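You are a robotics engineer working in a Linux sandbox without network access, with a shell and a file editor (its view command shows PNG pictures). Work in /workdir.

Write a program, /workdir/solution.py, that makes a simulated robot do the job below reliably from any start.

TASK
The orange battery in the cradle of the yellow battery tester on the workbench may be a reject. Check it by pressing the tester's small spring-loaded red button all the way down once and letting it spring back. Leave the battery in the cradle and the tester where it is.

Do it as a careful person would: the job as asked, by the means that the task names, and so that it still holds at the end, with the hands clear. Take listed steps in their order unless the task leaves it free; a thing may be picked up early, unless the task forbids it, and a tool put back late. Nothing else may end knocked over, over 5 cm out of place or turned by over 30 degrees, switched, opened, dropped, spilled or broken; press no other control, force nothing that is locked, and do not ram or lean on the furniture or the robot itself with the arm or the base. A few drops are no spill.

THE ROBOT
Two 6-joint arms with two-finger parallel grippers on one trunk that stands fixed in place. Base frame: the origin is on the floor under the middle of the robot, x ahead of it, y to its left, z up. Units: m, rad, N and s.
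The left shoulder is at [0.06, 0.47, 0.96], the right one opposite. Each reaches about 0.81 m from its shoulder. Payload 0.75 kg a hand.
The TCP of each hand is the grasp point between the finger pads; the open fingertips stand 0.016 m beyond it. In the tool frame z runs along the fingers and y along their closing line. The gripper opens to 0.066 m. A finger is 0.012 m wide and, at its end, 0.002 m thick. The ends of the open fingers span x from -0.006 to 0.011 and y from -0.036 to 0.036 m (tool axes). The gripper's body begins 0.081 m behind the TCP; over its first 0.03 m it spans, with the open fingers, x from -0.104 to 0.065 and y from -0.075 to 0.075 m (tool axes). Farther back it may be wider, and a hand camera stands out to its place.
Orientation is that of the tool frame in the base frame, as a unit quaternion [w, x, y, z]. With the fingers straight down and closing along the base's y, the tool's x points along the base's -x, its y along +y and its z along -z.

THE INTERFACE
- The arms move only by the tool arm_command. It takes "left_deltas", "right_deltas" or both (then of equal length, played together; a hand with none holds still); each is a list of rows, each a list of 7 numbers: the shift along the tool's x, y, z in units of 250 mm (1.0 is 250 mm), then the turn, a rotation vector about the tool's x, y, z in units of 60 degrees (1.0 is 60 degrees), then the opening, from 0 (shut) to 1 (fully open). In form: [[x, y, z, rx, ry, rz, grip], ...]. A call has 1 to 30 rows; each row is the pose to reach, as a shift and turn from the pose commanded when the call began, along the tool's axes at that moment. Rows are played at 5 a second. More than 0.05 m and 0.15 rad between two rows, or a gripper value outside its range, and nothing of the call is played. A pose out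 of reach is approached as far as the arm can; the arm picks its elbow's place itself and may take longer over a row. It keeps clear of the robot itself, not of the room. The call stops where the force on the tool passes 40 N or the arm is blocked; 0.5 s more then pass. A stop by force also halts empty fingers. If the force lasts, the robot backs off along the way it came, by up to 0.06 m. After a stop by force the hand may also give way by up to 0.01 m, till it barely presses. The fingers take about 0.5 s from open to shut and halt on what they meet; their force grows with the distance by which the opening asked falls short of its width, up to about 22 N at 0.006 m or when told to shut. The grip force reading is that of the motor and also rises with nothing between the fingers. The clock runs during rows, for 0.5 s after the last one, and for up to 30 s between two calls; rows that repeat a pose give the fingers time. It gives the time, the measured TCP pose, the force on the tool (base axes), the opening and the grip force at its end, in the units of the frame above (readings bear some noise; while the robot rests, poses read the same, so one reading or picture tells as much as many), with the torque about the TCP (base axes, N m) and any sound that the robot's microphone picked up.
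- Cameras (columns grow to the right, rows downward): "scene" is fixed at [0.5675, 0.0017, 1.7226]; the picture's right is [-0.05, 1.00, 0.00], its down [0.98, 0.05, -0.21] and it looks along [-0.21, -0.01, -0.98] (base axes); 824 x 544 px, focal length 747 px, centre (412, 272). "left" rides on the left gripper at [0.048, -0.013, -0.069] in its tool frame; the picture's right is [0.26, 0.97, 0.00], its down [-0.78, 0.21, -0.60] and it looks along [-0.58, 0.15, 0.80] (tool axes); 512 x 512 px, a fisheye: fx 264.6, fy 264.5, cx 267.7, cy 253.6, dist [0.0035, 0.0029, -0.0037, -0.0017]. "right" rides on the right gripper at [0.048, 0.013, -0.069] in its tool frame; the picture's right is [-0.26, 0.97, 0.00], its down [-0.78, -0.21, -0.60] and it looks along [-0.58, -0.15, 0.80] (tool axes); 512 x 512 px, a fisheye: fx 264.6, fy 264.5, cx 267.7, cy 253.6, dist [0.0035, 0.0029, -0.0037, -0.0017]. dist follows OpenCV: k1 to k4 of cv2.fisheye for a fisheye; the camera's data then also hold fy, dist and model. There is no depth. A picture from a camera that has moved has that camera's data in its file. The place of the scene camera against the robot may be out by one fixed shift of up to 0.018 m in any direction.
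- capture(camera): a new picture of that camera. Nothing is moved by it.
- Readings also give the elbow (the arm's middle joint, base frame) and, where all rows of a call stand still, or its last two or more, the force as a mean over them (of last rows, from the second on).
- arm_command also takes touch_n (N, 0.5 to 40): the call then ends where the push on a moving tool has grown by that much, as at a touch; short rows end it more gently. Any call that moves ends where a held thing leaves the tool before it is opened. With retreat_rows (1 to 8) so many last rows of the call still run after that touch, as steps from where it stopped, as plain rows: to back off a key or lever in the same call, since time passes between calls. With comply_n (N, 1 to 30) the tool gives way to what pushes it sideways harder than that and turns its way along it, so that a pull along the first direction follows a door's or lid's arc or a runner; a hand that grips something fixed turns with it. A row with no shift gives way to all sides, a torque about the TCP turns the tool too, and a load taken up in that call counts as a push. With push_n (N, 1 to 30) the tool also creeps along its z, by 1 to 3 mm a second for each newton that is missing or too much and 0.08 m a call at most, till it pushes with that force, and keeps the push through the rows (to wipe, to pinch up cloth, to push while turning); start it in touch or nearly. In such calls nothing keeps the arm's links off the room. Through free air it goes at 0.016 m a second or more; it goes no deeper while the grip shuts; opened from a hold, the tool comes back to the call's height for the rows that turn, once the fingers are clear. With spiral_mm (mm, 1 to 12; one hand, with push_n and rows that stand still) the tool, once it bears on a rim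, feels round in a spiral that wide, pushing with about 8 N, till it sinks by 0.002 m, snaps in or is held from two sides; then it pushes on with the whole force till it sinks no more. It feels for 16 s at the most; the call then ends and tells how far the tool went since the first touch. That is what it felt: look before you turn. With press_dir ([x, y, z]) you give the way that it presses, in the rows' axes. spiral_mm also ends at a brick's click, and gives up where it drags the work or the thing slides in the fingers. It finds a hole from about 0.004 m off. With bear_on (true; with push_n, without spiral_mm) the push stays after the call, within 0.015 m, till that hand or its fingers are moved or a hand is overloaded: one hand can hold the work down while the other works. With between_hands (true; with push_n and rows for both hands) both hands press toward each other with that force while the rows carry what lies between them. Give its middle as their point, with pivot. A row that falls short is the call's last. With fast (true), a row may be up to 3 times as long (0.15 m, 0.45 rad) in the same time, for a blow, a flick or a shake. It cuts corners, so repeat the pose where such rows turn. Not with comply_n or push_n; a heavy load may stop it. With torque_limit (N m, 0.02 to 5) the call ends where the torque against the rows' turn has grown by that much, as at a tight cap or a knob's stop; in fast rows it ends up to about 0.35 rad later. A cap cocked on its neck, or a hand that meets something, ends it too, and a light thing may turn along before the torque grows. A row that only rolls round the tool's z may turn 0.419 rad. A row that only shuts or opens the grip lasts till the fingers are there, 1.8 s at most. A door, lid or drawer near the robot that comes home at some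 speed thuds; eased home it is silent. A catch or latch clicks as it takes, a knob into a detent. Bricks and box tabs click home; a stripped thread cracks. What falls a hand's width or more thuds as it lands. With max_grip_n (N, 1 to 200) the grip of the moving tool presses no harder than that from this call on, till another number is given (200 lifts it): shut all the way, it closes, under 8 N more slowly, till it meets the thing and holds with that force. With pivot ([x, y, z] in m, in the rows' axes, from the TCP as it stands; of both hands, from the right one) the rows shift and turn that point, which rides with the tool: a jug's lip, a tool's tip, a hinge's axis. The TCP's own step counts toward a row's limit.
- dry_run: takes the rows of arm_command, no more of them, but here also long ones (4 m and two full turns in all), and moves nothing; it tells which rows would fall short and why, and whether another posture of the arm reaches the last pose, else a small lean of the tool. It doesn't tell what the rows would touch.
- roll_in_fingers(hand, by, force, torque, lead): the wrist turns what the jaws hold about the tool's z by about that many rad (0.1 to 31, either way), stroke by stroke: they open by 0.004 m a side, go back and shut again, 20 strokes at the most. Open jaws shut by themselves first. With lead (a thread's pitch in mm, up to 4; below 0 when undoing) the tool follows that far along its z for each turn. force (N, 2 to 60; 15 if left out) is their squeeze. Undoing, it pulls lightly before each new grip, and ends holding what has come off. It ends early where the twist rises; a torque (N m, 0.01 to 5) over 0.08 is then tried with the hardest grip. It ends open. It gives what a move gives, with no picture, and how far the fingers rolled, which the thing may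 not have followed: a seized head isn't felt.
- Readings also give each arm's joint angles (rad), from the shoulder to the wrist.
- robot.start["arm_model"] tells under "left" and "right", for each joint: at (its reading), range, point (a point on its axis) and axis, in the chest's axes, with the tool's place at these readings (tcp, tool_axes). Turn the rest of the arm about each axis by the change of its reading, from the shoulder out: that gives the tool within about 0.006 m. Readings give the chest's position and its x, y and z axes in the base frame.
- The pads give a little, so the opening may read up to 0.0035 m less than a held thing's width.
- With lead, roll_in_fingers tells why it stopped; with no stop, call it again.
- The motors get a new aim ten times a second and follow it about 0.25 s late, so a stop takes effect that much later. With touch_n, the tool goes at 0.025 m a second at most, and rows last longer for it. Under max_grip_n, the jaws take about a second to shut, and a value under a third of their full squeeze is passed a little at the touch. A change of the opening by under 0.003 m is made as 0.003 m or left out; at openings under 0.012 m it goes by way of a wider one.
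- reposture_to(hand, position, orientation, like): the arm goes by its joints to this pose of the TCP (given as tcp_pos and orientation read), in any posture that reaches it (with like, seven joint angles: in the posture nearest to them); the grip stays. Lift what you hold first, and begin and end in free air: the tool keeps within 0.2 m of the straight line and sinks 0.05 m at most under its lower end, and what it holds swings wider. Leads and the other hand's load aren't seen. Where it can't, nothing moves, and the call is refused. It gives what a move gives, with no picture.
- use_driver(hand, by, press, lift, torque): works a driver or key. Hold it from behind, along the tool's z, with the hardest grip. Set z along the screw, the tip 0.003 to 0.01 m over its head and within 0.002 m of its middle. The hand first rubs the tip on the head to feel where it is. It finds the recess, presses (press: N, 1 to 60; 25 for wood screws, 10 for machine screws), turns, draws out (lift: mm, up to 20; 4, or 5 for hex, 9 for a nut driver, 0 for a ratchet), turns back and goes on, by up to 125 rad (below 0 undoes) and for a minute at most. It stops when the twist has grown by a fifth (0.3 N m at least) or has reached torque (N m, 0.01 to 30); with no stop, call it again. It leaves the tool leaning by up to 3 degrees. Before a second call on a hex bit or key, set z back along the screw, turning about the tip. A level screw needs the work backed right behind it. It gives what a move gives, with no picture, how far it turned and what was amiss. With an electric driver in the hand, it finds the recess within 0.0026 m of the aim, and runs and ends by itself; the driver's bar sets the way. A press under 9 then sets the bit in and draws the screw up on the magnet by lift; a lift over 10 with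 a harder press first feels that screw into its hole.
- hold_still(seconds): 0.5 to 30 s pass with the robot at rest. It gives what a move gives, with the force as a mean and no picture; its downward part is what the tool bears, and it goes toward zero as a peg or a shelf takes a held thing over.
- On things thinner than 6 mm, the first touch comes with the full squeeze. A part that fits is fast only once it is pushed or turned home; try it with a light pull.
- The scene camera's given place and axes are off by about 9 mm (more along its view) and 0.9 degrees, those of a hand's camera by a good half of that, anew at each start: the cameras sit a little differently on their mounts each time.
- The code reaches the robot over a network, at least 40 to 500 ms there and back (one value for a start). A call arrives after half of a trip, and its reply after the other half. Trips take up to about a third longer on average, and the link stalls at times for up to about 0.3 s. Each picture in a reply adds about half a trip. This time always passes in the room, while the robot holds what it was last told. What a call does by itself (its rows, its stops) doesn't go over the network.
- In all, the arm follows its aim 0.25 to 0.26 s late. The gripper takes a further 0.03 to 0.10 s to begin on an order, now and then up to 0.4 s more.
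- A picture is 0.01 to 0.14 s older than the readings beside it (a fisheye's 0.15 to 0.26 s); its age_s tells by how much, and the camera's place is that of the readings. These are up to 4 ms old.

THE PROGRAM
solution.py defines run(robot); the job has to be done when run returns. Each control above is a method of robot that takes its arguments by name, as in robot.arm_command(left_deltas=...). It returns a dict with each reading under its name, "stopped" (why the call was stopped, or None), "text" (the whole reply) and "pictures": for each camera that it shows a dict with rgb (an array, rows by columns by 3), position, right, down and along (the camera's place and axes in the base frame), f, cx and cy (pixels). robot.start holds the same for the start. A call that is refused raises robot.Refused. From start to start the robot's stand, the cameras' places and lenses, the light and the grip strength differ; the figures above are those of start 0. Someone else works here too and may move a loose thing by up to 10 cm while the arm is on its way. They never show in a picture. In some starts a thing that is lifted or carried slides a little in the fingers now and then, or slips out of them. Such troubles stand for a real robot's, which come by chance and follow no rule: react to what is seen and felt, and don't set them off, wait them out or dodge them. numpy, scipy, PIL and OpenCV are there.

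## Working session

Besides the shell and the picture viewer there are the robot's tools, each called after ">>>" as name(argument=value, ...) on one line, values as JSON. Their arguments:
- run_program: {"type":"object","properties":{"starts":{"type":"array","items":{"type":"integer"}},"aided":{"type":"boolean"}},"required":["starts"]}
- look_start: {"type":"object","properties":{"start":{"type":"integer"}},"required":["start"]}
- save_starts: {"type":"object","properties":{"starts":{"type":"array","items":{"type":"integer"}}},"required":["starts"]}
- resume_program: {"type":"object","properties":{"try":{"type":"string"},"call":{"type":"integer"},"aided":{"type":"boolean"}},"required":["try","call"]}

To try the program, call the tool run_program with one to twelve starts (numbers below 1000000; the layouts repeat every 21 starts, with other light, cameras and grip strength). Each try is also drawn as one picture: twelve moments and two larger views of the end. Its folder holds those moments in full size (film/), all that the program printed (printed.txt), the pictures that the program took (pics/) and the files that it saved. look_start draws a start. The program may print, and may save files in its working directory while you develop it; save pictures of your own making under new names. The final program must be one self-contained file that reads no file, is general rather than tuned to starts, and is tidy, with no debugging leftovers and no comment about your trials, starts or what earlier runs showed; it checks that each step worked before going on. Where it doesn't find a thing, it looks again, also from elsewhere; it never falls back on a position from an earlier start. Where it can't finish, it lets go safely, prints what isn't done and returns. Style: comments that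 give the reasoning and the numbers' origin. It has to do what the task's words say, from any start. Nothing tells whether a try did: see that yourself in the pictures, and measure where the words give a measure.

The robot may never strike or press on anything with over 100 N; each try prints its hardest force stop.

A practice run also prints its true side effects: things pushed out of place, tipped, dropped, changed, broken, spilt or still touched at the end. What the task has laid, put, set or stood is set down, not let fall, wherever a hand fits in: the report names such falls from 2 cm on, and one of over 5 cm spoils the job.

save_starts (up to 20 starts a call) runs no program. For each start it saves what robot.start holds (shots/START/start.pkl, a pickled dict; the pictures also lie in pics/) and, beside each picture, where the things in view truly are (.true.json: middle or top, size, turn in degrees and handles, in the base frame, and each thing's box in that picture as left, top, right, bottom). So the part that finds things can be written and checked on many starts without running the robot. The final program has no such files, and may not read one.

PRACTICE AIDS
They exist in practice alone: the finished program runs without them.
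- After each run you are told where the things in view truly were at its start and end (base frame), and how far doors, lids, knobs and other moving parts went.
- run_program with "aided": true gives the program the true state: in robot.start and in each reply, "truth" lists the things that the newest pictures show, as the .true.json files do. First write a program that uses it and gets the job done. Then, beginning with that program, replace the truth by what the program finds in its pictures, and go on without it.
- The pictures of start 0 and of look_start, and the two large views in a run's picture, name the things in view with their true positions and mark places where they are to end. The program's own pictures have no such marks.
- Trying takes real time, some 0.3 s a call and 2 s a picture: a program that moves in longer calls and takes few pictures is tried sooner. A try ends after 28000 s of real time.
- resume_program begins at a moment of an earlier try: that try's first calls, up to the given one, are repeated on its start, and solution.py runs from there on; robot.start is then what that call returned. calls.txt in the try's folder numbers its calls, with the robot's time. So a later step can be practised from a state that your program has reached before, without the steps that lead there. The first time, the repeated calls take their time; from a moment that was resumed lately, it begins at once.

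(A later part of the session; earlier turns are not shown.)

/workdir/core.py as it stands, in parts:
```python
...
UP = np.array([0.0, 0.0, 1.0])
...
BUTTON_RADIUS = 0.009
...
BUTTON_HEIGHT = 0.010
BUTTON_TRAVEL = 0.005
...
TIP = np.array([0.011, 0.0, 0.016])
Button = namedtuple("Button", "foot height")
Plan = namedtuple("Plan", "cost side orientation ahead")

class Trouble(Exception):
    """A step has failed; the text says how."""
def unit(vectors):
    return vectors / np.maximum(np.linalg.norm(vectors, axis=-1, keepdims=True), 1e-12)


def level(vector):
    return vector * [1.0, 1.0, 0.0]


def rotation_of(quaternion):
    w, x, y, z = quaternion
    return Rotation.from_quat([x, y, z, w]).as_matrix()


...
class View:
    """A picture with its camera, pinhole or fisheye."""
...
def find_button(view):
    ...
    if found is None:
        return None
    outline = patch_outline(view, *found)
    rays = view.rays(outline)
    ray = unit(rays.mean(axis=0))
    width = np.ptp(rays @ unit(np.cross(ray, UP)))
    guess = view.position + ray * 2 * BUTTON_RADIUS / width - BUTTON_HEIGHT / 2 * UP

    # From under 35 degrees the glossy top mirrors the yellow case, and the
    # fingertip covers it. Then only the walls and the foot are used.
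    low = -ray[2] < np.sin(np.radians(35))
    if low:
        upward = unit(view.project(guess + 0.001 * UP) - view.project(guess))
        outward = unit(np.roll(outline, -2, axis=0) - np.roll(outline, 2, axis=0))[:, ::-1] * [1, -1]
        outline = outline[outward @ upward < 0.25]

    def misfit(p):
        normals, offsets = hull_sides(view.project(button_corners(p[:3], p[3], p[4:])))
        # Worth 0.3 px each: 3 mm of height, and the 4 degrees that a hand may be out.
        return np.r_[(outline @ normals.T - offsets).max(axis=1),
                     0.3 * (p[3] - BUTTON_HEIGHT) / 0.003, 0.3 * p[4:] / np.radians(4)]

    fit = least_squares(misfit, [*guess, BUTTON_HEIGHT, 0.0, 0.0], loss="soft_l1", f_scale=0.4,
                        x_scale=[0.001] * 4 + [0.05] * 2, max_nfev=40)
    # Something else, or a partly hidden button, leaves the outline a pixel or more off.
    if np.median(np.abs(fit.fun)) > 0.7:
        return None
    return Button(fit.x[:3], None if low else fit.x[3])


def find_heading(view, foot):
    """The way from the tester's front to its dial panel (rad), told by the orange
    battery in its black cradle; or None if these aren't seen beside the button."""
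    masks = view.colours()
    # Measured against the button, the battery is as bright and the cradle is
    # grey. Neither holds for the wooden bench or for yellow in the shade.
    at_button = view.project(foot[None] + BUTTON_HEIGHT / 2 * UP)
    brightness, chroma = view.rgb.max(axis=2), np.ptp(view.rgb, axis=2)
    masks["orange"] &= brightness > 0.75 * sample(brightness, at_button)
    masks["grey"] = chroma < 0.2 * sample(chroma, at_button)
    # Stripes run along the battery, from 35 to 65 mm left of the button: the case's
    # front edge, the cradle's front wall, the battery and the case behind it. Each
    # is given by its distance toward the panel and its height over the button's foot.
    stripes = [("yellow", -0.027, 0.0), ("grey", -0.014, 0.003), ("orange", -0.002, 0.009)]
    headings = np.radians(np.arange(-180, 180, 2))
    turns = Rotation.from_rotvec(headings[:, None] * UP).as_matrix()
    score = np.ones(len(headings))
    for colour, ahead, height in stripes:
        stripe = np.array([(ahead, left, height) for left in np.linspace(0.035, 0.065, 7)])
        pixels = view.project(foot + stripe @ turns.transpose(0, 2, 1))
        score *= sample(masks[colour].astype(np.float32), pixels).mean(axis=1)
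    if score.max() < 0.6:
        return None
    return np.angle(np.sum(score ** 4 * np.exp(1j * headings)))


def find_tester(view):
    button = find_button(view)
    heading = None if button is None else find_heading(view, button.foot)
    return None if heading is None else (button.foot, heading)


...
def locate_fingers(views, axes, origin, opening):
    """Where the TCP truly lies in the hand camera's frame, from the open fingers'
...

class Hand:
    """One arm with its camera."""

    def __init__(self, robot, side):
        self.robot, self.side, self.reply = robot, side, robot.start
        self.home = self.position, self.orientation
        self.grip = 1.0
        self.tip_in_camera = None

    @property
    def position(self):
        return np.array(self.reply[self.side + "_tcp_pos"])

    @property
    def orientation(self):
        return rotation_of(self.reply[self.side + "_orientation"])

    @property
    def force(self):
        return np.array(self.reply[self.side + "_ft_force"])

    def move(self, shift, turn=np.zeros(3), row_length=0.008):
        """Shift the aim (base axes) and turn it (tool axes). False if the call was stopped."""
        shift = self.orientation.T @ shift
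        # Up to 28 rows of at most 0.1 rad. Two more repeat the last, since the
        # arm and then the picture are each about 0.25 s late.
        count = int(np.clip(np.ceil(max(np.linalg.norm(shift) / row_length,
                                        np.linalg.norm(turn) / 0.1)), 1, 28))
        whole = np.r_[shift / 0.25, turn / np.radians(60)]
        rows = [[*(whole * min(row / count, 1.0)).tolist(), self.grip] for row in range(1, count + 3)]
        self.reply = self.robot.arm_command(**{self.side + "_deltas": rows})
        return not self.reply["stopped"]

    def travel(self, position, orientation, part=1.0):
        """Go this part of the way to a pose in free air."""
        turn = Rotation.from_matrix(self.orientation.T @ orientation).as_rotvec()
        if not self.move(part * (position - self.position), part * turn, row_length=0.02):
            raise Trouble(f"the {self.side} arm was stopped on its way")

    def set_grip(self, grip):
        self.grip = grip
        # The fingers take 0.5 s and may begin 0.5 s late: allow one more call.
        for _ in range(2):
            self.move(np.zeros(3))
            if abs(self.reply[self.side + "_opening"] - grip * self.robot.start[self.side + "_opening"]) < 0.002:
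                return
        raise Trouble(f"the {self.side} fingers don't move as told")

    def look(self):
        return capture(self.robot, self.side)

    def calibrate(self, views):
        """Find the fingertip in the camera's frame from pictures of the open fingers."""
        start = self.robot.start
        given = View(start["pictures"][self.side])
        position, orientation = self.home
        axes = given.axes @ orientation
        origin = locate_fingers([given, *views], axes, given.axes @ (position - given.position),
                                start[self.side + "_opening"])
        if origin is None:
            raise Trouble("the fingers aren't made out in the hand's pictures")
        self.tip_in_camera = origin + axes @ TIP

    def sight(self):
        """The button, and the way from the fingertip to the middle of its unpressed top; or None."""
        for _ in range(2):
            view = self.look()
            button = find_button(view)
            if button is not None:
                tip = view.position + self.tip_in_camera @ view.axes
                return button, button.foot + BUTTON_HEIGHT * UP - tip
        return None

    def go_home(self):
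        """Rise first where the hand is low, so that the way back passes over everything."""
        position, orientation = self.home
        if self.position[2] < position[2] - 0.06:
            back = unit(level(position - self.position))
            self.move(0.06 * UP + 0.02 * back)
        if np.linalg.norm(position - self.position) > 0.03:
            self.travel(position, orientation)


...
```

```bash
cd /workdir && python3 - <<'EOF'
s=open('core.py').read()

s=s.replace('''    # Stripes run along the battery, from 35 to 65 mm left of the button: the case's
    # front edge, the cradle's front wall, the battery and the case behind it. Each
    # is given by its distance toward the panel and its height over the button's foot.
''','''    # Three stripes run from 35 to 65 mm left of the button: the case's front edge,
    # the cradle's front wall and the battery. Each is given by its distance
    # toward the panel and its height over the button's foot.
''')
s=s.replace('''    if score.max() < 0.6:
        return None
    return np.angle''','''    # The score is 1 where all three fit. Its peak is flat, so take the middle.
    if score.max() < 0.6:
        return None
    return np.angle''')
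s=s.replace('''    # From under 35 degrees the glossy top mirrors the yellow case, and the
    # fingertip covers it. Then only the walls and the foot are used.
    low = -ray[2] < np.sin(np.radians(35))
    if low:''','''    # From under 35 degrees the glossy top mirrors the yellow case, and the fingertip,
    # 0.095 m from its camera, may cover it. Then only the walls and the foot are used.
    topless = -ray[2] < np.sin(np.radians(35)) or np.linalg.norm(guess - view.position) < 0.11
    if topless:''')
s=s.replace("None if low else fit.x[3]","None if topless else fit.x[3]")
s=s.replace('''    return None if heading is None else (button.foot, heading)''','''    return None if heading is None else Tester(button.foot, heading)''')
s=s.replace('''Plan = namedtuple("Plan", "cost side orientation ahead")''','''Tester = namedtuple("Tester", "foot heading")
Plan = namedtuple("Plan", "cost side orientation ahead")''')

a=s.index("class Hand:")
s=s[:a]+'''class Hand:
    """One arm with its camera."""

    def __init__(self, robot, side):
        self.robot, self.side, self.reply = robot, side, robot.start
        self.home = self.position, self.orientation
        self.full_opening = self.opening
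        self.grip = 1.0
        self.finger_views = [View(robot.start["pictures"][side])]
        self.tip_in_camera = None

    @property
    def position(self):
        return np.array(self.reply[self.side + "_tcp_pos"])

    @property
    def orientation(self):
        return rotation_of(self.reply[self.side + "_orientation"])

    @property
    def opening(self):
        return self.reply[self.side + "_opening"]

    def move(self, shift, turn=(0.0, 0.0, 0.0), row_length=0.008):
        """Shift the aim (base axes) and turn it (tool axes). False if the call was stopped."""
        shift = self.orientation.T @ shift
        # Up to 28 rows of at most 0.1 rad. Two more repeat the last, since the
        # arm and then the picture are each about 0.25 s late.
        count = int(np.clip(np.ceil(max(np.linalg.norm(shift) / row_length,
                                        np.linalg.norm(turn) / 0.1)), 1, 28))
        whole = np.r_[shift / 0.25, np.divide(turn, np.radians(60))]
        rows = [[*(whole * min(row / count, 1.0)).tolist(), self.grip] for row in range(1, count + 3)]
        self.reply = self.robot.arm_command(**{self.side + "_deltas": rows})
        return not self.reply["stopped"]

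    def travel(self, position, orientation, part=1.0):
        """Go this part of the way to a pose in free air."""
        turn = Rotation.from_matrix(self.orientation.T @ orientation).as_rotvec()
        if not self.move(part * (position - self.position), part * turn, row_length=0.02):
            raise Trouble(f"the {self.side} arm was stopped on its way")

    def set_grip(self, grip):
        self.grip = grip
        # The fingers take 0.5 s and may begin 0.5 s late, so one call may be too short.
        for _ in range(3):
            if abs(self.opening - grip * self.full_opening) < 0.002:
                return
            self.move(np.zeros(3))
        raise Trouble(f"the {self.side} fingers don't move as told")

    def look(self):
        return capture(self.robot, self.side)

    def find_fingertip(self, position, orientation):
        """Travel with open fingers, and place the fingertip in the camera's frame
        from pictures taken on the way."""
        self.set_grip(1.0)
        for part in (1 / 3, 1 / 2, 1.0):
            self.travel(position, orientation, part)
            self.finger_views.append(self.look())
        at_home = self.finger_views[0]
        axes = at_home.axes @ self.home[1]
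        origin = locate_fingers(self.finger_views, axes, at_home.axes @ (self.home[0] - at_home.position),
                                self.full_opening)
        if origin is None:
            raise Trouble(f"the {self.side} fingers aren't made out in their camera's pictures")
        self.tip_in_camera = origin + axes @ TIP

    def way_to_button(self):
        """The way from the fingertip to the middle of the button's unpressed top; or None."""
        for _ in range(2):
            view = self.look()
            button = find_button(view)
            if button is not None:
                tip = view.position + self.tip_in_camera @ view.axes
                return button.foot + BUTTON_HEIGHT * UP - tip
        return None

    def go_home(self):
        position, orientation = self.home
        # Rise first where the hand is low, so that the way back passes over the tester.
        if self.position[2] < position[2] - 0.06:
            self.move(0.08 * UP)
        if np.linalg.norm(position - self.position) > 0.05:
            self.travel(position, orientation)


def plans_for_arm(start, side, tester):
    """The ways in which this arm can hold its hand on the button.

    The hand leans forward to gain reach. More lean brings the hand and its camera
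    down toward the bench; less stretches the arm, whose friction then reads as a
    force near the 40 N stop.
    """
    model = start["arm_model"][side]
    shoulder, elbow, wrist = np.array(model["point"])[[1, 3, 5]]
    stretched = np.linalg.norm(elbow - shoulder) + np.linalg.norm(wrist - elbow)
    wrist_in_tool = [0.0, 0.0, -np.linalg.norm(model["tcp"] - wrist)]
    shoulder = start["chest position"] + shoulder @ np.array(start["chest axes"])
    # The button is open to the front and to its own side; the cradle and the panel bar the rest.
    for bearing in tester.heading + np.radians(np.arange(0, 71, 2)):
        # At 62 degrees the camera is level with the fingertip but for 7 mm.
        for lean in range(36, 63):
            orientation = Rotation.from_euler("ZY", [bearing, np.pi - np.radians(lean)]).as_matrix()
            at_wrist = tester.foot + BUTTON_HEIGHT * UP + orientation @ (wrist_in_tool - TIP)
            stretch = np.linalg.norm(at_wrist - shoulder) / stretched
            if stretch < 0.98:
                # Each term is 1 where it begins to matter: 94 % stretch, 54 degrees of lean.
                cost = (max(stretch - 0.875, 0) / 0.065) ** 2 + ((lean - 36) / 18) ** 2
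                yield Plan(cost, side, orientation, unit(level(orientation[:, 2])))


def plan_press(start, sides, tester):
    plans = [plan for side in sides for plan in plans_for_arm(start, side, tester)]
    if not plans:
        raise Trouble("the button is out of reach")
    return min(plans, key=lambda plan: plan.cost)


def lookout(plan, tester):
    """The TCP's place with the fingertip 0.12 m over the button's foot and 0.07 m short
    of it: over the 0.072 m panel even if the first estimate is 0.04 m too low."""
    return tester.foot + 0.12 * UP - 0.07 * plan.ahead - plan.orientation @ TIP


# ---------------------------------------------------------------- the job

def search(robot, hands):
    """Find the tester, from wherever it can be seen."""
    for camera in ("scene", "right", "left", "scene"):
        tester = find_tester(capture(robot, camera))
        if tester is not None:
            return tester
    # Carry each hand's camera out over the bench, at its safe height, and swing it round.
    for hand in hands.values():
        position, orientation = hand.home
        hand.set_grip(1.0)
        for bearing in (0, 30, -30):
            turn = Rotation.from_euler("ZY", [bearing, -15], degrees=True).as_matrix()
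            hand.travel(position + [0.15, 0.0, 0.03], turn @ orientation)
            tester = find_tester(hand.look()) or find_tester(capture(robot, "scene"))
            if tester is not None:
                break
        hand.go_home()
        if tester is not None:
            return tester
    raise Trouble("the tester's button isn't seen")


def take_up_position(robot, hands):
    """Bring the better hand to the lookout, its fingers shut."""
    tester = search(robot, hands)
    plan = plan_press(robot.start, hands, tester)
    hand = hands[plan.side]
    hand.find_fingertip(lookout(plan, tester), plan.orientation)

    # Plan again from the hand's own view: it is the nearer one, it shares the
    # arm's errors, and it shows if someone has moved the tester meanwhile.
    view = hand.look()
    button = find_button(view)
    # Beyond 0.08 m it isn't the cameras' error, and the other arm may now be the better one.
    if button is None or np.linalg.norm(level(button.foot - tester.foot)) > 0.08:
        raise Trouble("the button isn't where it was seen")
    heading = find_heading(view, button.foot)
    tester = Tester(button.foot, tester.heading if heading is None else heading)
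    plan = plan_press(robot.start, [hand.side], tester)
    hand.travel(lookout(plan, tester), plan.orientation)
    hand.set_grip(0.0)
    return hand, plan, tester


def close_in(hand, plan):
    """Steer the fingertip to within 3 mm over the button's middle; returns the gap left."""
    place = None
    for _ in range(25):
        way = hand.way_to_button()
        if way is None:
            raise Trouble("the hand's camera has lost the button")
        # The arm's errors shift the button's place by 0.01 m at most from step to step.
        if place is not None and np.linalg.norm(level(hand.position + way - place)) > 0.02:
            raise Trouble("the tester has been moved")
        place = hand.position + way
        # Aim 1 mm short, since the soft arm slides outward when it presses.
        gap, aside = -way[2], level(way) - 0.001 * plan.ahead
        miss = np.linalg.norm(aside)
        if gap < 0.003:
            if miss > BUTTON_RADIUS / 2:
                raise Trouble("the fingertip came down beside the button's middle")
            return gap
        # Coming from short and above keeps the joints turning one way, so that they don't stick.
        if gap > 0.07:
            shift = aside - 0.02 * plan.ahead - (gap - 0.05) * UP
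        elif gap > 0.035:
            shift = aside - 0.004 * plan.ahead - (gap - 0.027) * UP
        elif miss > 0.0025 and gap > 0.008:
            shift = 0.8 * aside - 0.001 * UP
        elif miss > 0.004:
            shift = 0.8 * aside + 0.015 * UP
        else:
            shift = 0.5 * aside - max(0.003, 0.4 * gap) * UP
        if not hand.move(shift):
            raise Trouble("the arm was stopped over the button")
    raise Trouble("the fingertip doesn't settle over the button")


def press(hand, gap):
    """Lower the aim till the button is down and yields no more, then lift off.
    Returns the greatest depth seen, and whether that was the button's stop."""
    # The arm is a spring of about 0.4 N/mm: a step adds some 1.2 N, all of them 30 N.
    step, most_steps = 0.003, 25
    depths, lowered, at_stop = [-gap], 0.0, False
    while not at_stop and len(depths) <= most_steps:
        height = hand.position[2]
        lowered += step
        if not hand.move(-step * UP):
            break
        way = hand.way_to_button()
        depths.append(depths[-1] + height - hand.position[2] if way is None else way[2])
        # The depth is good to about 1 mm, its changes to 0.2 mm. Four steps without
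        # a change are more than the joints' friction holds: that is the stop.
        at_stop = (len(depths) > 4 and depths[-1] > 0.7 * BUTTON_TRAVEL
                   and depths[-1] - depths[-5] < 0.0005)
    # Straight up, or the finger drags the loose tester. The joints' friction swallows 0.025 m.
    hand.move((lowered + 0.05) * UP)
    return max(depths), at_stop


def check_outcome(hand, plan, tester):
    """Look from the lookout again: button up, battery in its cradle, tester in place."""
    for rise in (0.0, 0.02, 0.04):
        hand.travel(lookout(plan, tester) + rise * UP, plan.orientation)
        view = hand.look()
        button = find_button(view)
        if button is not None and button.height is not None:
            break
    else:
        raise Trouble("the button was pressed, but isn't seen well enough to tell that it sprang back")
    if button.height < BUTTON_HEIGHT - 0.6 * BUTTON_TRAVEL:
        raise Trouble("the button was pressed, but hasn't sprung back")
    if np.linalg.norm(level(button.foot - tester.foot)) > 0.02:
        raise Trouble("the button was pressed, but the tester isn't in its place")
    if find_heading(view, button.foot) is None and find_tester(capture(hand.robot, "scene")) is None:
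        raise Trouble("the button was pressed, but the battery isn't seen in its cradle")


def test_battery(robot, hands):
    for _ in range(4):
        try:
            hand, plan, tester = take_up_position(robot, hands)
            gap = close_in(hand, plan)
        except Trouble as trouble:
            print(f"Starting again: {trouble}.")
        else:
            depth, at_stop = press(hand, gap)
            if at_stop:
                return check_outcome(hand, plan, tester)
            # It is to be pressed once: try again only if it has hardly moved.
            if depth > 0.4 * BUTTON_TRAVEL:
                raise Trouble(f"the fingertip went {depth * 1000:.0f} mm down, but found no stop")
            print("Starting again: the button didn't go down.")
        for hand in hands.values():
            hand.go_home()
    raise Trouble("the button hasn't been pressed")


def run(robot):
    hands = {side: Hand(robot, side) for side in ("right", "left")}
    try:
        test_battery(robot, hands)
        print("Done: the button went down to its stop once and sprang back.")
    except (Trouble, robot.Refused) as trouble:
        print(f"Not done: {trouble}.")
    for hand in hands.values():
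        try:
            hand.go_home()
        except (Trouble, robot.Refused) as trouble:
            print(f"The {hand.side} hand isn't back at its start: {trouble}.")
'''
open('core.py','w').write(s)
EOF
cat > devtail.py <<'EOF'


# ======================= development wrapper =======================
import pickle
_run, _way, _plan = run, Hand.way_to_button, plan_press
_NOW = [None]
class _Spy:
    def __init__(s, r): s.r = r; s.start = r.start; s.Refused = r.Refused
    def arm_command(s, **k):
        out = s.r.arm_command(**k)
        if out["stopped"]: print("STOP", out["stopped"])
        side = list(k)[0].split("_")[0]
        _F.append(np.linalg.norm(out[side + "_ft_force"]))
        return out
    def capture(s, **k):
        out = s.r.capture(**k)
        t = [t["now"] for t in out.get("truth", []) if t["name"] == "battery test button"]
        _NOW[0] = round(t[0] * 1e3, 1) if t else None
        return out
_F = []; _LOG = []
def _way2(self):
    w = _way(self)
    ahead = unit(level(self.orientation[:, 2])); left = np.cross(UP, ahead)
    _LOG.append("none" if w is None else "way %5.1f %5.1f %6.1f now %s pos %s F %s" % (w @ ahead * 1e3, w @ left * 1e3, w[2] * 1e3, _NOW[0], (self.position * 1e3).round(1), self.reply[self.side + "_ft_force"]))
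    return w
Hand.way_to_button = _way2
def plan_press(start, sides, tester):
    p = _plan(start, sides, tester)
    _LOG.append("plan %s lean %.0f bearing %.0f cost %.2f foot %s heading %.0f" % (p.side, np.degrees(np.arccos(-p.orientation[2, 2])), np.degrees(np.arctan2(p.ahead[1], p.ahead[0])), p.cost, tester.foot.round(3), np.degrees(tester.heading)))
    return p
_press = press
def press(hand, gap):
    _LOG.append("press"); r = _press(hand, gap); _LOG.append("pressed %s" % (r,)); return r
_fb = find_button
def find_button(view):
    b = _fb(view); _LAST[0] = b; return b
_LAST = [None]
def run(robot):
    _run(_Spy(robot))
    _LOG.append("last %s maxF %.0f" % (_LAST[0], max(_F)))
    open("log.txt", "w").write("\n".join(_LOG) + "\n")
EOF
cat core.py devtail.py > solution.py; python3 -c "import solution"; python3 t2.py 2>&1 | tail -3
```

```text
    at_button = view.project(foot[None] + BUTTON_HEIGHT / 2 * UP)
                             ~~~~^^^^^^
TypeError: tuple indices must be integers or slices, not NoneType
```

>>> run_program(starts=[0,1,2], aided=true)

```text
start 0: the program ran to its end; ended at 56 s after 49 calls; force stops 0; side effects: none; picture: runs/005_start0/film.png
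truly, at the start (base frame, m): battery test button middle [0.589, -0.077, 0.933], slid to -0.0 (shut 0.0, open 0.005); vice handle middle [0.32, 0.23, 0.975], turned to 0.0 degrees (shut 0.0, open 360.0); vice jaw middle [0.423, 0.23, 0.974], slid to 0.0 (shut 0.0, open 0.043); rechargeable battery middle [0.455, -0.15, 0.907], turned -180.0 degrees; rechargeable battery middle [0.455, -0.21, 0.907], turned -180.0 degrees; rechargeable battery middle [0.455, -0.27, 0.907], turned -180.0 degrees; rechargeable battery middle [0.587, -0.025, 0.936], turned 90.0 degrees; battery tester middle [0.605, -0.04, 0.95], turned -90.0 degrees; charger switch middle [0.604, -0.297, 0.943], turned to -0.0 degrees (shut 0.0, open 50.0); battery charger middle [0.63, -0.25, 0.932], turned -90.0 degrees; driver drawer middle [0.574, 0.043, 0.777], slid to 0.0 (shut 0.0, open 0.33)
truly, at the end (base frame, m): battery test button middle [0.59, -0.077, 0.933], slid to -0.0 (shut 0.0, open 0.005); vice handle middle [0.32, 0.23, 0.975], turned to 0.0 degrees (shut 0.0, open 360.0); vice jaw middle [0.423, 0.23, 0.974], slid to 0.0 (shut 0.0, open 0.043); rechargeable battery middle [0.455, -0.15, 0.907], turned -180.0 degrees; rechargeable battery middle [0.455, -0.21, 0.907], turned -180.0 degrees; rechargeable battery middle [0.455, -0.27, 0.907], turned -180.0 degrees; rechargeable battery middle [0.588, -0.025, 0.936], turned 90.0 degrees; battery tester middle [0.606, -0.04, 0.95], turned -90.0 degrees; charger switch middle [0.604, -0.297, 0.943], turned to -0.0 degrees (shut 0.0, open 50.0); battery charger middle [0.63, -0.25, 0.932], turned -90.0 degrees; driver drawer middle [0.574, 0.043, 0.777], slid to 0.0 (shut 0.0, open 0.33)
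truly, parts that move: battery test button slides from 0 (shut) to 5 (open) mm: -0 at the start, -0 to 5 on the way, -0 at the end; vice handle turns from 0 (shut) to 360 (open) degrees: 0 at the start, 0 to 0 on the way, 0 at the end; vice jaw slides from 0 (shut) to 43 (open) mm: 0 at the start, 0 to 0 on the way, 0 at the end; charger switch turns from 0 (shut) to 50 (open) degrees: -0 at the start, -0 to -0 on the way, -0 at the end; driver drawer slides from 0 (shut) to 330 (open) mm: 0 at the start, 0 to 0 on the way, 0 at the end; wrench drawer slides from 0 (shut) to 330 (open) mm: 0 at the start, 0 to 0 on the way, 0 at the end; radio tuning knob turns from 0 (shut) to 270 (open) degrees: 0 at the start, 0 to 0 on the way, 0 at the end; radio volume knob turns from 0 (shut) to 270 (open) degrees: 0 at the start, 0 to 0 on the way, 0 at the end
Done: the button went down to its stop once and sprang back.

start 1: the program ran to its end; ended at 45 s after 49 calls; force stops 0; side effects: none; picture: runs/005_start1/film.png
truly, at the start (base frame, m): battery test button middle [0.589, -0.027, 0.933], slid to -0.0 (shut 0.0, open 0.005); vice handle middle [0.32, 0.28, 0.975], turned to 0.0 degrees (shut 0.0, open 360.0); vice jaw middle [0.423, 0.28, 0.974], slid to 0.0 (shut 0.0, open 0.043); rechargeable battery middle [0.455, -0.1, 0.907], turned -180.0 degrees; rechargeable battery middle [0.455, -0.16, 0.907], turned -180.0 degrees; rechargeable battery middle [0.455, -0.22, 0.907], turned -180.0 degrees; rechargeable battery middle [0.587, 0.025, 0.936], turned 90.0 degrees; battery tester middle [0.605, 0.01, 0.95], turned -90.0 degrees; charger switch middle [0.604, -0.247, 0.943], turned to -0.0 degrees (shut 0.0, open 50.0); battery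 charger middle [0.63, -0.2, 0.932], turned -90.0 degrees; driver drawer middle [0.574, 0.093, 0.777], slid to 0.0 (shut 0.0, open 0.33); sanding block middle [0.475, -0.47, 0.915], turned -180.0 degrees
truly, at the end (base frame, m): battery test button middle [0.589, -0.027, 0.933], slid to -0.0 (shut 0.0, open 0.005); vice handle middle [0.32, 0.28, 0.975], turned to 0.0 degrees (shut 0.0, open 360.0); vice jaw middle [0.423, 0.28, 0.974], slid to 0.0 (shut 0.0, open 0.043); rechargeable battery middle [0.455, -0.1, 0.907], turned -180.0 degrees; rechargeable battery middle [0.455, -0.16, 0.907], turned -180.0 degrees; rechargeable battery middle [0.455, -0.22, 0.907], turned -180.0 degrees; rechargeable battery middle [0.587, 0.025, 0.936], turned 90.0 degrees; battery tester middle [0.605, 0.01, 0.95], turned -90.0 degrees; charger switch middle [0.604, -0.247, 0.943], turned to -0.0 degrees (shut 0.0, open 50.0); battery charger middle [0.63, -0.2, 0.932], turned -90.0 degrees; driver drawer middle [0.574, 0.093, 0.777], slid to 0.0 (shut 0.0, open 0.33); sanding block middle [0.475, -0.47, 0.915], turned -180.0 degrees
truly, parts that move: battery test button slides from 0 (shut) to 5 (open) mm: -0 at the start, -0 to 5 on the way, -0 at the end; vice handle turns from 0 (shut) to 360 (open) degrees: 0 at the start, 0 to 0 on the way, 0 at the end; vice jaw slides from 0 (shut) to 43 (open) mm: 0 at the start, 0 to 0 on the way, 0 at the end; charger switch turns from 0 (shut) to 50 (open) degrees: -0 at the start, -0 to -0 on the way, -0 at the end; driver drawer slides from 0 (shut) to 330 (open) mm: 0 at the start, 0 to 0 on the way, 0 at the end; wrench drawer slides from 0 (shut) to 330 (open) mm: 0 at the start, 0 to 0 on the way, 0 at the end; radio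 tuning knob turns from 0 (shut) to 270 (open) degrees: 0 at the start, 0 to 0 on the way, 0 at the end; radio volume knob turns from 0 (shut) to 270 (open) degrees: 0 at the start, 0 to 0 on the way, 0 at the end
Done: the button went down to its stop once and sprang back.

start 2: the program ran to its end; ended at 46 s after 47 calls; force stops 0; side effects: none; picture: runs/005_start2/film.png
truly, at the start (base frame, m): battery test button middle [0.639, -0.027, 0.933], slid to -0.0 (shut 0.0, open 0.005); vice handle middle [0.37, 0.28, 0.975], turned to 0.0 degrees (shut 0.0, open 360.0); vice jaw middle [0.473, 0.28, 0.974], slid to 0.0 (shut 0.0, open 0.043); rechargeable battery middle [0.505, -0.1, 0.907], turned -180.0 degrees; rechargeable battery middle [0.505, -0.16, 0.907], turned -180.0 degrees; rechargeable battery middle [0.505, -0.22, 0.907], turned -180.0 degrees; rechargeable battery middle [0.637, 0.025, 0.936], turned 90.0 degrees; charger switch middle [0.654, -0.247, 0.943], turned to -0.0 degrees (shut 0.0, open 50.0); battery tester middle [0.655, 0.01, 0.95], turned -90.0 degrees
truly, at the end (base frame, m): battery test button middle [0.639, -0.027, 0.933], slid to -0.0 (shut 0.0, open 0.005); vice handle middle [0.37, 0.28, 0.975], turned to 0.0 degrees (shut 0.0, open 360.0); vice jaw middle [0.473, 0.28, 0.974], slid to 0.0 (shut 0.0, open 0.043); rechargeable battery middle [0.505, -0.1, 0.907], turned -180.0 degrees; rechargeable battery middle [0.505, -0.16, 0.907], turned -180.0 degrees; rechargeable battery middle [0.637, 0.025, 0.936], turned 90.0 degrees; battery tester middle [0.655, 0.01, 0.95], turned -90.0 degrees
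truly, parts that move: battery test button slides from 0 (shut) to 5 (open) mm: -0 at the start, -0 to 5 on the way, -0 at the end; vice handle turns from 0 (shut) to 360 (open) degrees: 0 at the start, 0 to 0 on the way, 0 at the end; vice jaw slides from 0 (shut) to 43 (open) mm: 0 at the start, 0 to 0 on the way, 0 at the end; charger switch turns from 0 (shut) to 50 (open) degrees: -0 at the start, -0 to -0 on the way, -0 at the end; driver drawer slides from 0 (shut) to 330 (open) mm: 0 at the start, 0 to 0 on the way, 0 at the end; wrench drawer slides from 0 (shut) to 330 (open) mm: 0 at the start, 0 to 0 on the way, 0 at the end; radio tuning knob turns from 0 (shut) to 270 (open) degrees: 0 at the start, 0 to 0 on the way, 0 at the end; radio volume knob turns from 0 (shut) to 270 (open) degrees: 0 at the start, 0 to 0 on the way, 0 at the end
Done: the button went down to its stop once and sprang back.
```

```bash
cd /workdir && for s in 0 1 2; do echo == $s; cat runs/005_start$s/log.txt; done
```

```text
== 0
plan right lean 37 bearing 36 cost 0.01 foot [ 0.571 -0.092  0.911] heading 0
plan right lean 40 bearing 36 cost 0.07 foot [ 0.583 -0.089  0.918] heading 0
way  72.3   3.3 -101.9 now -0.0 pos [ 526.3 -131.2 1058. ] F [-9.5, -6.1, -2.6]
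way  24.2  -3.6  -48.8 now -0.0 pos [ 565.1  -99.6 1005.7] F [-16.4, -11.8, -2.7]
way   5.5  -4.1  -26.1 now -0.0 pos [581.7 -88.8 983.5] F [-17.6, -11.0, -2.1]
way   0.2  -0.7  -25.8 now -0.0 pos [588.1 -88.7 983.7] F [-19.7, -14.1, -3.8]
way   0.2  -0.4  -19.9 now -0.0 pos [588.8 -88.8 977.4] F [3.0, 3.2, 4.9]
way   0.2  -0.9  -13.2 now -0.0 pos [588.8 -89.1 970.4] F [2.3, 2.4, 5.3]
way   0.6  -0.7   -7.0 now -0.0 pos [588.7 -90.1 964.4] F [2.3, 2.1, 5.8]
way   0.3  -0.8   -4.5 now -0.0 pos [589.2 -89.8 961.8] F [2.6, 2.9, 6.8]
way   1.4  -1.0   -0.3 now -0.0 pos [588.4 -90.3 957.4] F [3.1, 2.6, 5.9]
press
way   0.9  -1.1    1.4 now 0.1 pos [588.6 -90.2 955.9] F [2.5, 2.5, 7.4]
way   0.9  -1.1    2.1 now 1.3 pos [589.  -90.2 954.9] F [3.5, 2.0, 7.1]
way   1.0  -1.2    4.4 now 3.6 pos [589.  -90.6 952.3] F [4.8, 4.4, 8.2]
way   0.8  -1.2    5.0 now 4.0 pos [589.2 -90.4 951.8] F [-3.8, -1.6, 8.0]
way   0.9  -1.3    6.0 now 5.0 pos [590.  -90.  950.8] F [2.9, 3.3, 11.1]
way   0.7  -1.3    6.2 now 5.0 pos [590.6 -89.8 950.4] F [5.2, 4.4, 11.3]
way   0.7  -1.3    6.3 now 5.0 pos [591.3 -89.8 950.5] F [7.4, 6.2, 13.5]
way   0.9  -1.3    6.3 now 5.0 pos [591.8 -89.1 950.2] F [10.3, 7.5, 16.0]
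way   0.7  -1.3    6.4 now 5.0 pos [592.3 -88.9 950.2] F [4.7, 4.9, 16.2]
pressed (np.float64(0.0063500349235394715), np.True_)
last Button(foot=array([ 0.58472818, -0.08986511,  0.91877553]), height=np.float64(0.00906475676341775)) maxF 25
== 1
plan right lean 50 bearing 40 cost 0.90 foot [ 0.589 -0.013  0.909] heading 0
plan right lean 47 bearing 40 cost 0.58 foot [ 0.587 -0.036  0.925] heading 2
way  69.7   0.2  -84.1 now -0.0 pos [ 533.7  -80.5 1039. ] F [0.7, 1.3, -8.0]
way  23.5   0.8  -76.6 now -0.0 pos [ 569.6  -50.7 1031.8] F [-19.5, -15.5, -5.8]
way  19.2   1.0  -56.0 now -0.0 pos [ 573.   -48.3 1010.4] F [2.1, 2.1, 6.2]
way   7.9   0.8  -20.8 now -0.0 pos [582.2 -40.4 975. ] F [-17.3, -14.9, -2.0]
way   1.6  -0.3  -21.3 now -0.0 pos [586.2 -35.4 975.6] F [-18.8, -17.0, -2.7]
way  -0.3  -0.5  -15.9 now -0.0 pos [587.4 -34.2 970.2] F [-4.5, -4.4, 3.1]
way   0.0  -0.7  -10.3 now -0.0 pos [587.  -34.4 964.7] F [3.0, 2.2, 6.2]
way  -0.2  -0.6   -7.7 now -0.0 pos [587.2 -34.  961.9] F [2.0, 1.5, 6.3]
way   1.1  -0.7   -2.5 now -0.0 pos [586.2 -34.8 956.6] F [3.6, 3.7, 5.8]
press
way   0.6  -0.7   -2.0 now -0.0 pos [586.5 -34.6 956.1] F [2.2, 2.8, 5.4]
way   0.3  -0.7    1.3 now 0.1 pos [586.7 -34.8 953.1] F [2.7, 1.9, 5.8]
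way  -0.1  -0.8    2.6 now 1.6 pos [586.9 -34.5 951.4] F [2.5, 2.9, 6.4]
way   0.6  -0.8    4.7 now 4.0 pos [586.5 -34.5 949.1] F [3.7, 3.7, 6.6]
way   0.3  -0.9    5.8 now 4.9 pos [587.1 -34.2 948.2] F [-2.2, -2.1, 7.0]
way  -0.3  -0.9    5.9 now 5.0 pos [587.8 -33.9 947.6] F [4.8, 3.6, 7.7]
way  -1.1  -0.9    5.9 now 5.0 pos [588.  -33.7 947.6] F [-1.6, -1.1, 8.7]
way  -1.8  -1.0    6.1 now 5.0 pos [588.6 -33.1 947.6] F [4.6, 5.1, 11.3]
way  -2.5  -0.9    6.2 now 5.0 pos [588.9 -32.9 947.6] F [1.2, 1.8, 10.7]
pressed (np.float64(0.006225601314915452), np.True_)
last Button(foot=array([ 0.5852434 , -0.03600824,  0.92652598]), height=np.float64(0.008561025959712863)) maxF 26
== 2
plan right lean 57 bearing 35 cost 2.14 foot [ 0.653 -0.043  0.923] heading -1
plan right lean 58 bearing 39 cost 2.47 foot [ 0.641 -0.018  0.933] heading -3
way  61.2   3.0 -110.0 now -0.0 pos [ 584.1  -70.3 1072. ] F [-17.7, -14.7, -6.7]
way  20.9  -3.7  -48.9 now -0.0 pos [ 612.1  -43.2 1010.2] F [-18.9, -16.5, -2.0]
way   1.7  -5.7  -29.7 now -0.0 pos [625.8 -31.  990.5] F [-25.3, -17.4, -3.3]
way   1.9  -0.3  -29.1 now -0.0 pos [629.7 -35.1 989.7] F [-18.0, -12.1, -0.8]
way   0.1  -0.3  -22.4 now -0.0 pos [631.5 -34.2 982.6] F [-0.3, -0.1, 4.7]
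way  -0.1  -0.6  -14.3 now -0.0 pos [631.  -34.8 975. ] F [4.8, 3.4, 6.0]
way   0.8  -1.1   -7.9 now -0.0 pos [630.5 -35.4 968.8] F [4.2, 3.3, 5.9]
way   1.0  -0.5   -5.0 now -0.0 pos [631.  -36.  965.7] F [3.9, 4.2, 6.2]
way   0.1  -0.6   -0.4 now -0.0 pos [630.9 -36.4 960.9] F [5.3, 5.4, 5.6]
press
way   1.2  -0.5    1.6 now 1.0 pos [631.  -36.2 958.9] F [-4.4, -2.7, 4.7]
way  -0.4  -0.7    1.7 now 1.1 pos [631.5 -35.7 958.7] F [3.6, 3.8, 7.0]
way  -1.4  -0.6    3.9 now 3.1 pos [632.2 -35.4 956.7] F [0.4, 1.3, 7.1]
way  -0.5  -0.6    5.3 now 4.7 pos [632.5 -35.9 954.9] F [6.5, 3.9, 7.2]
way  -0.7  -0.6    5.8 now 5.0 pos [632.9 -35.9 954.5] F [5.2, 5.2, 8.2]
way  -1.5  -0.2    5.9 now 5.0 pos [633.3 -35.7 954.3] F [-5.8, -4.4, 8.5]
way  -1.5  -0.1    6.0 now 5.0 pos [633.8 -35.5 954.3] F [5.4, 3.8, 10.0]
way  -1.4   0.1    5.8 now 5.0 pos [634.2 -35.4 954.2] F [6.0, 3.2, 11.2]
pressed (np.float64(0.005953126784310814), np.True_)
last Button(foot=array([ 0.64187617, -0.01644971,  0.93083572]), height=np.float64(0.009177492340813545)) maxF 31
```

View /workdir/runs/005_start2/film.png

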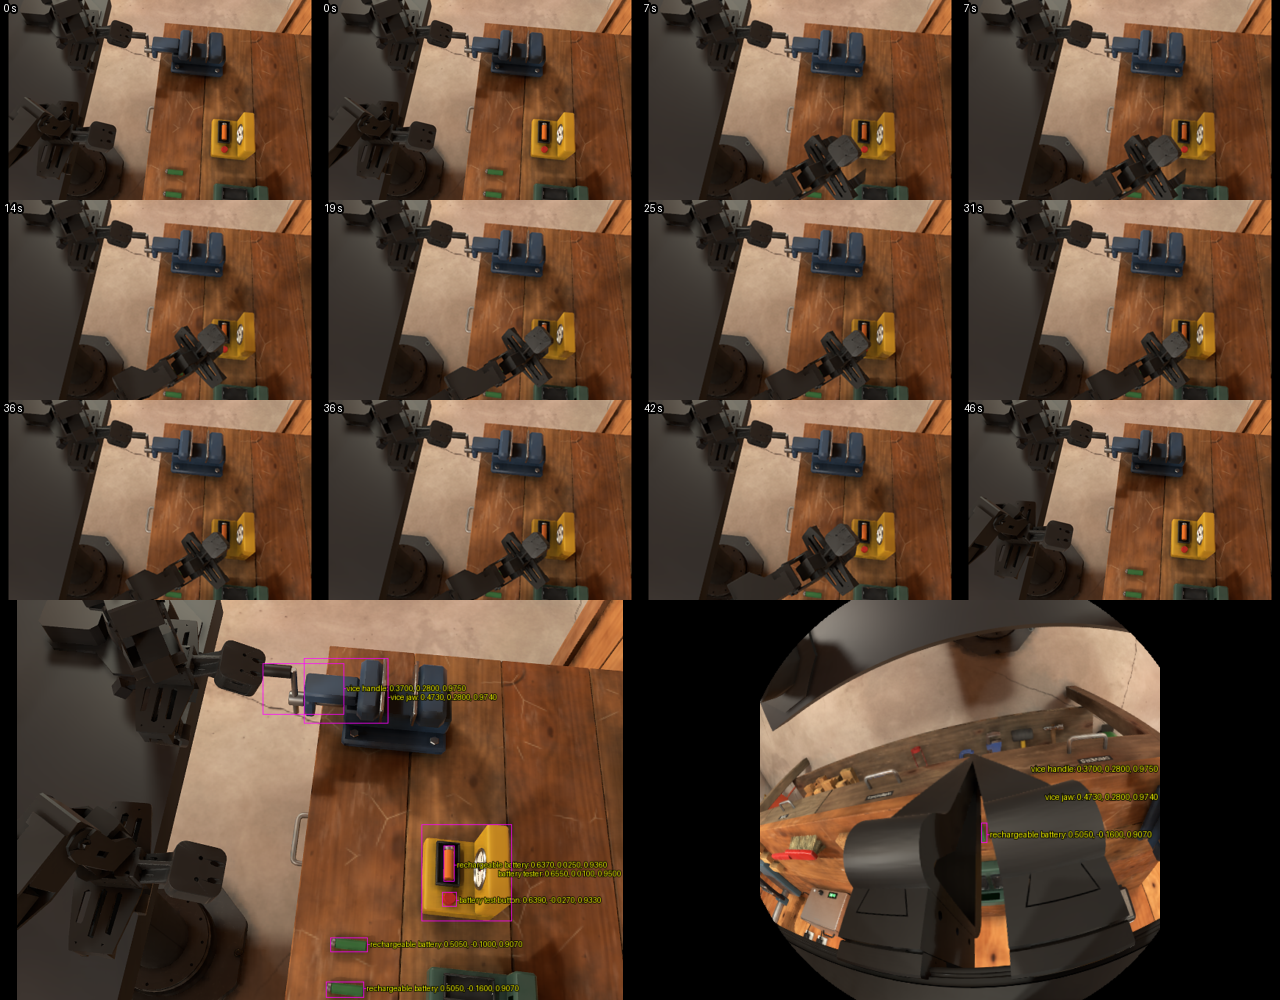

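```bash
cd /workdir && sed -i 's/depths\[-1\] > 0.7 \* BUTTON_TRAVEL/depths[-1] > BUTTON_TRAVEL - 0.001/; s/if depth > 0.4 \* BUTTON_TRAVEL/if depth > BUTTON_TRAVEL \/ 2/' core.py && cat core.py devtail.py > solution.py && python3 -c "import solution" && cat > lg.py <<'EOF'
import sys,glob,re
for d in sorted(glob.glob(f'runs/{sys.argv[1]}_start*')):
    try: L=open(d+'/log.txt').read().splitlines()
    except Exception as e: print(d,e); continue
    plans=[l for l in L if l.startswith('plan')]
    i=L.index('press') if 'press' in L else len(L)
    w=lambda l:[float(x) for x in l.split()[1:4]]
    pre=[w(l) for l in L[:i] if l.startswith('way')]; post=[w(l) for l in L[i:] if l.startswith('way')]
    h=re.search(r'height=np.float64\(([\d.]+)',L[-1])
    print(d[5:],len(plans),' '.join(plans[-1].split()[1:6]) if plans else '','n',len(pre),'first',pre[0] if pre else '','touch',pre[-1] if pre else '','end',post[-1][:2] if post else '','depths',[p[2] for p in post],'none',L.count('none'),'h',h and round(float(h.group(1))*1e3,1),L[-1].split()[-1])
EOF
```

```text
(no output)
```

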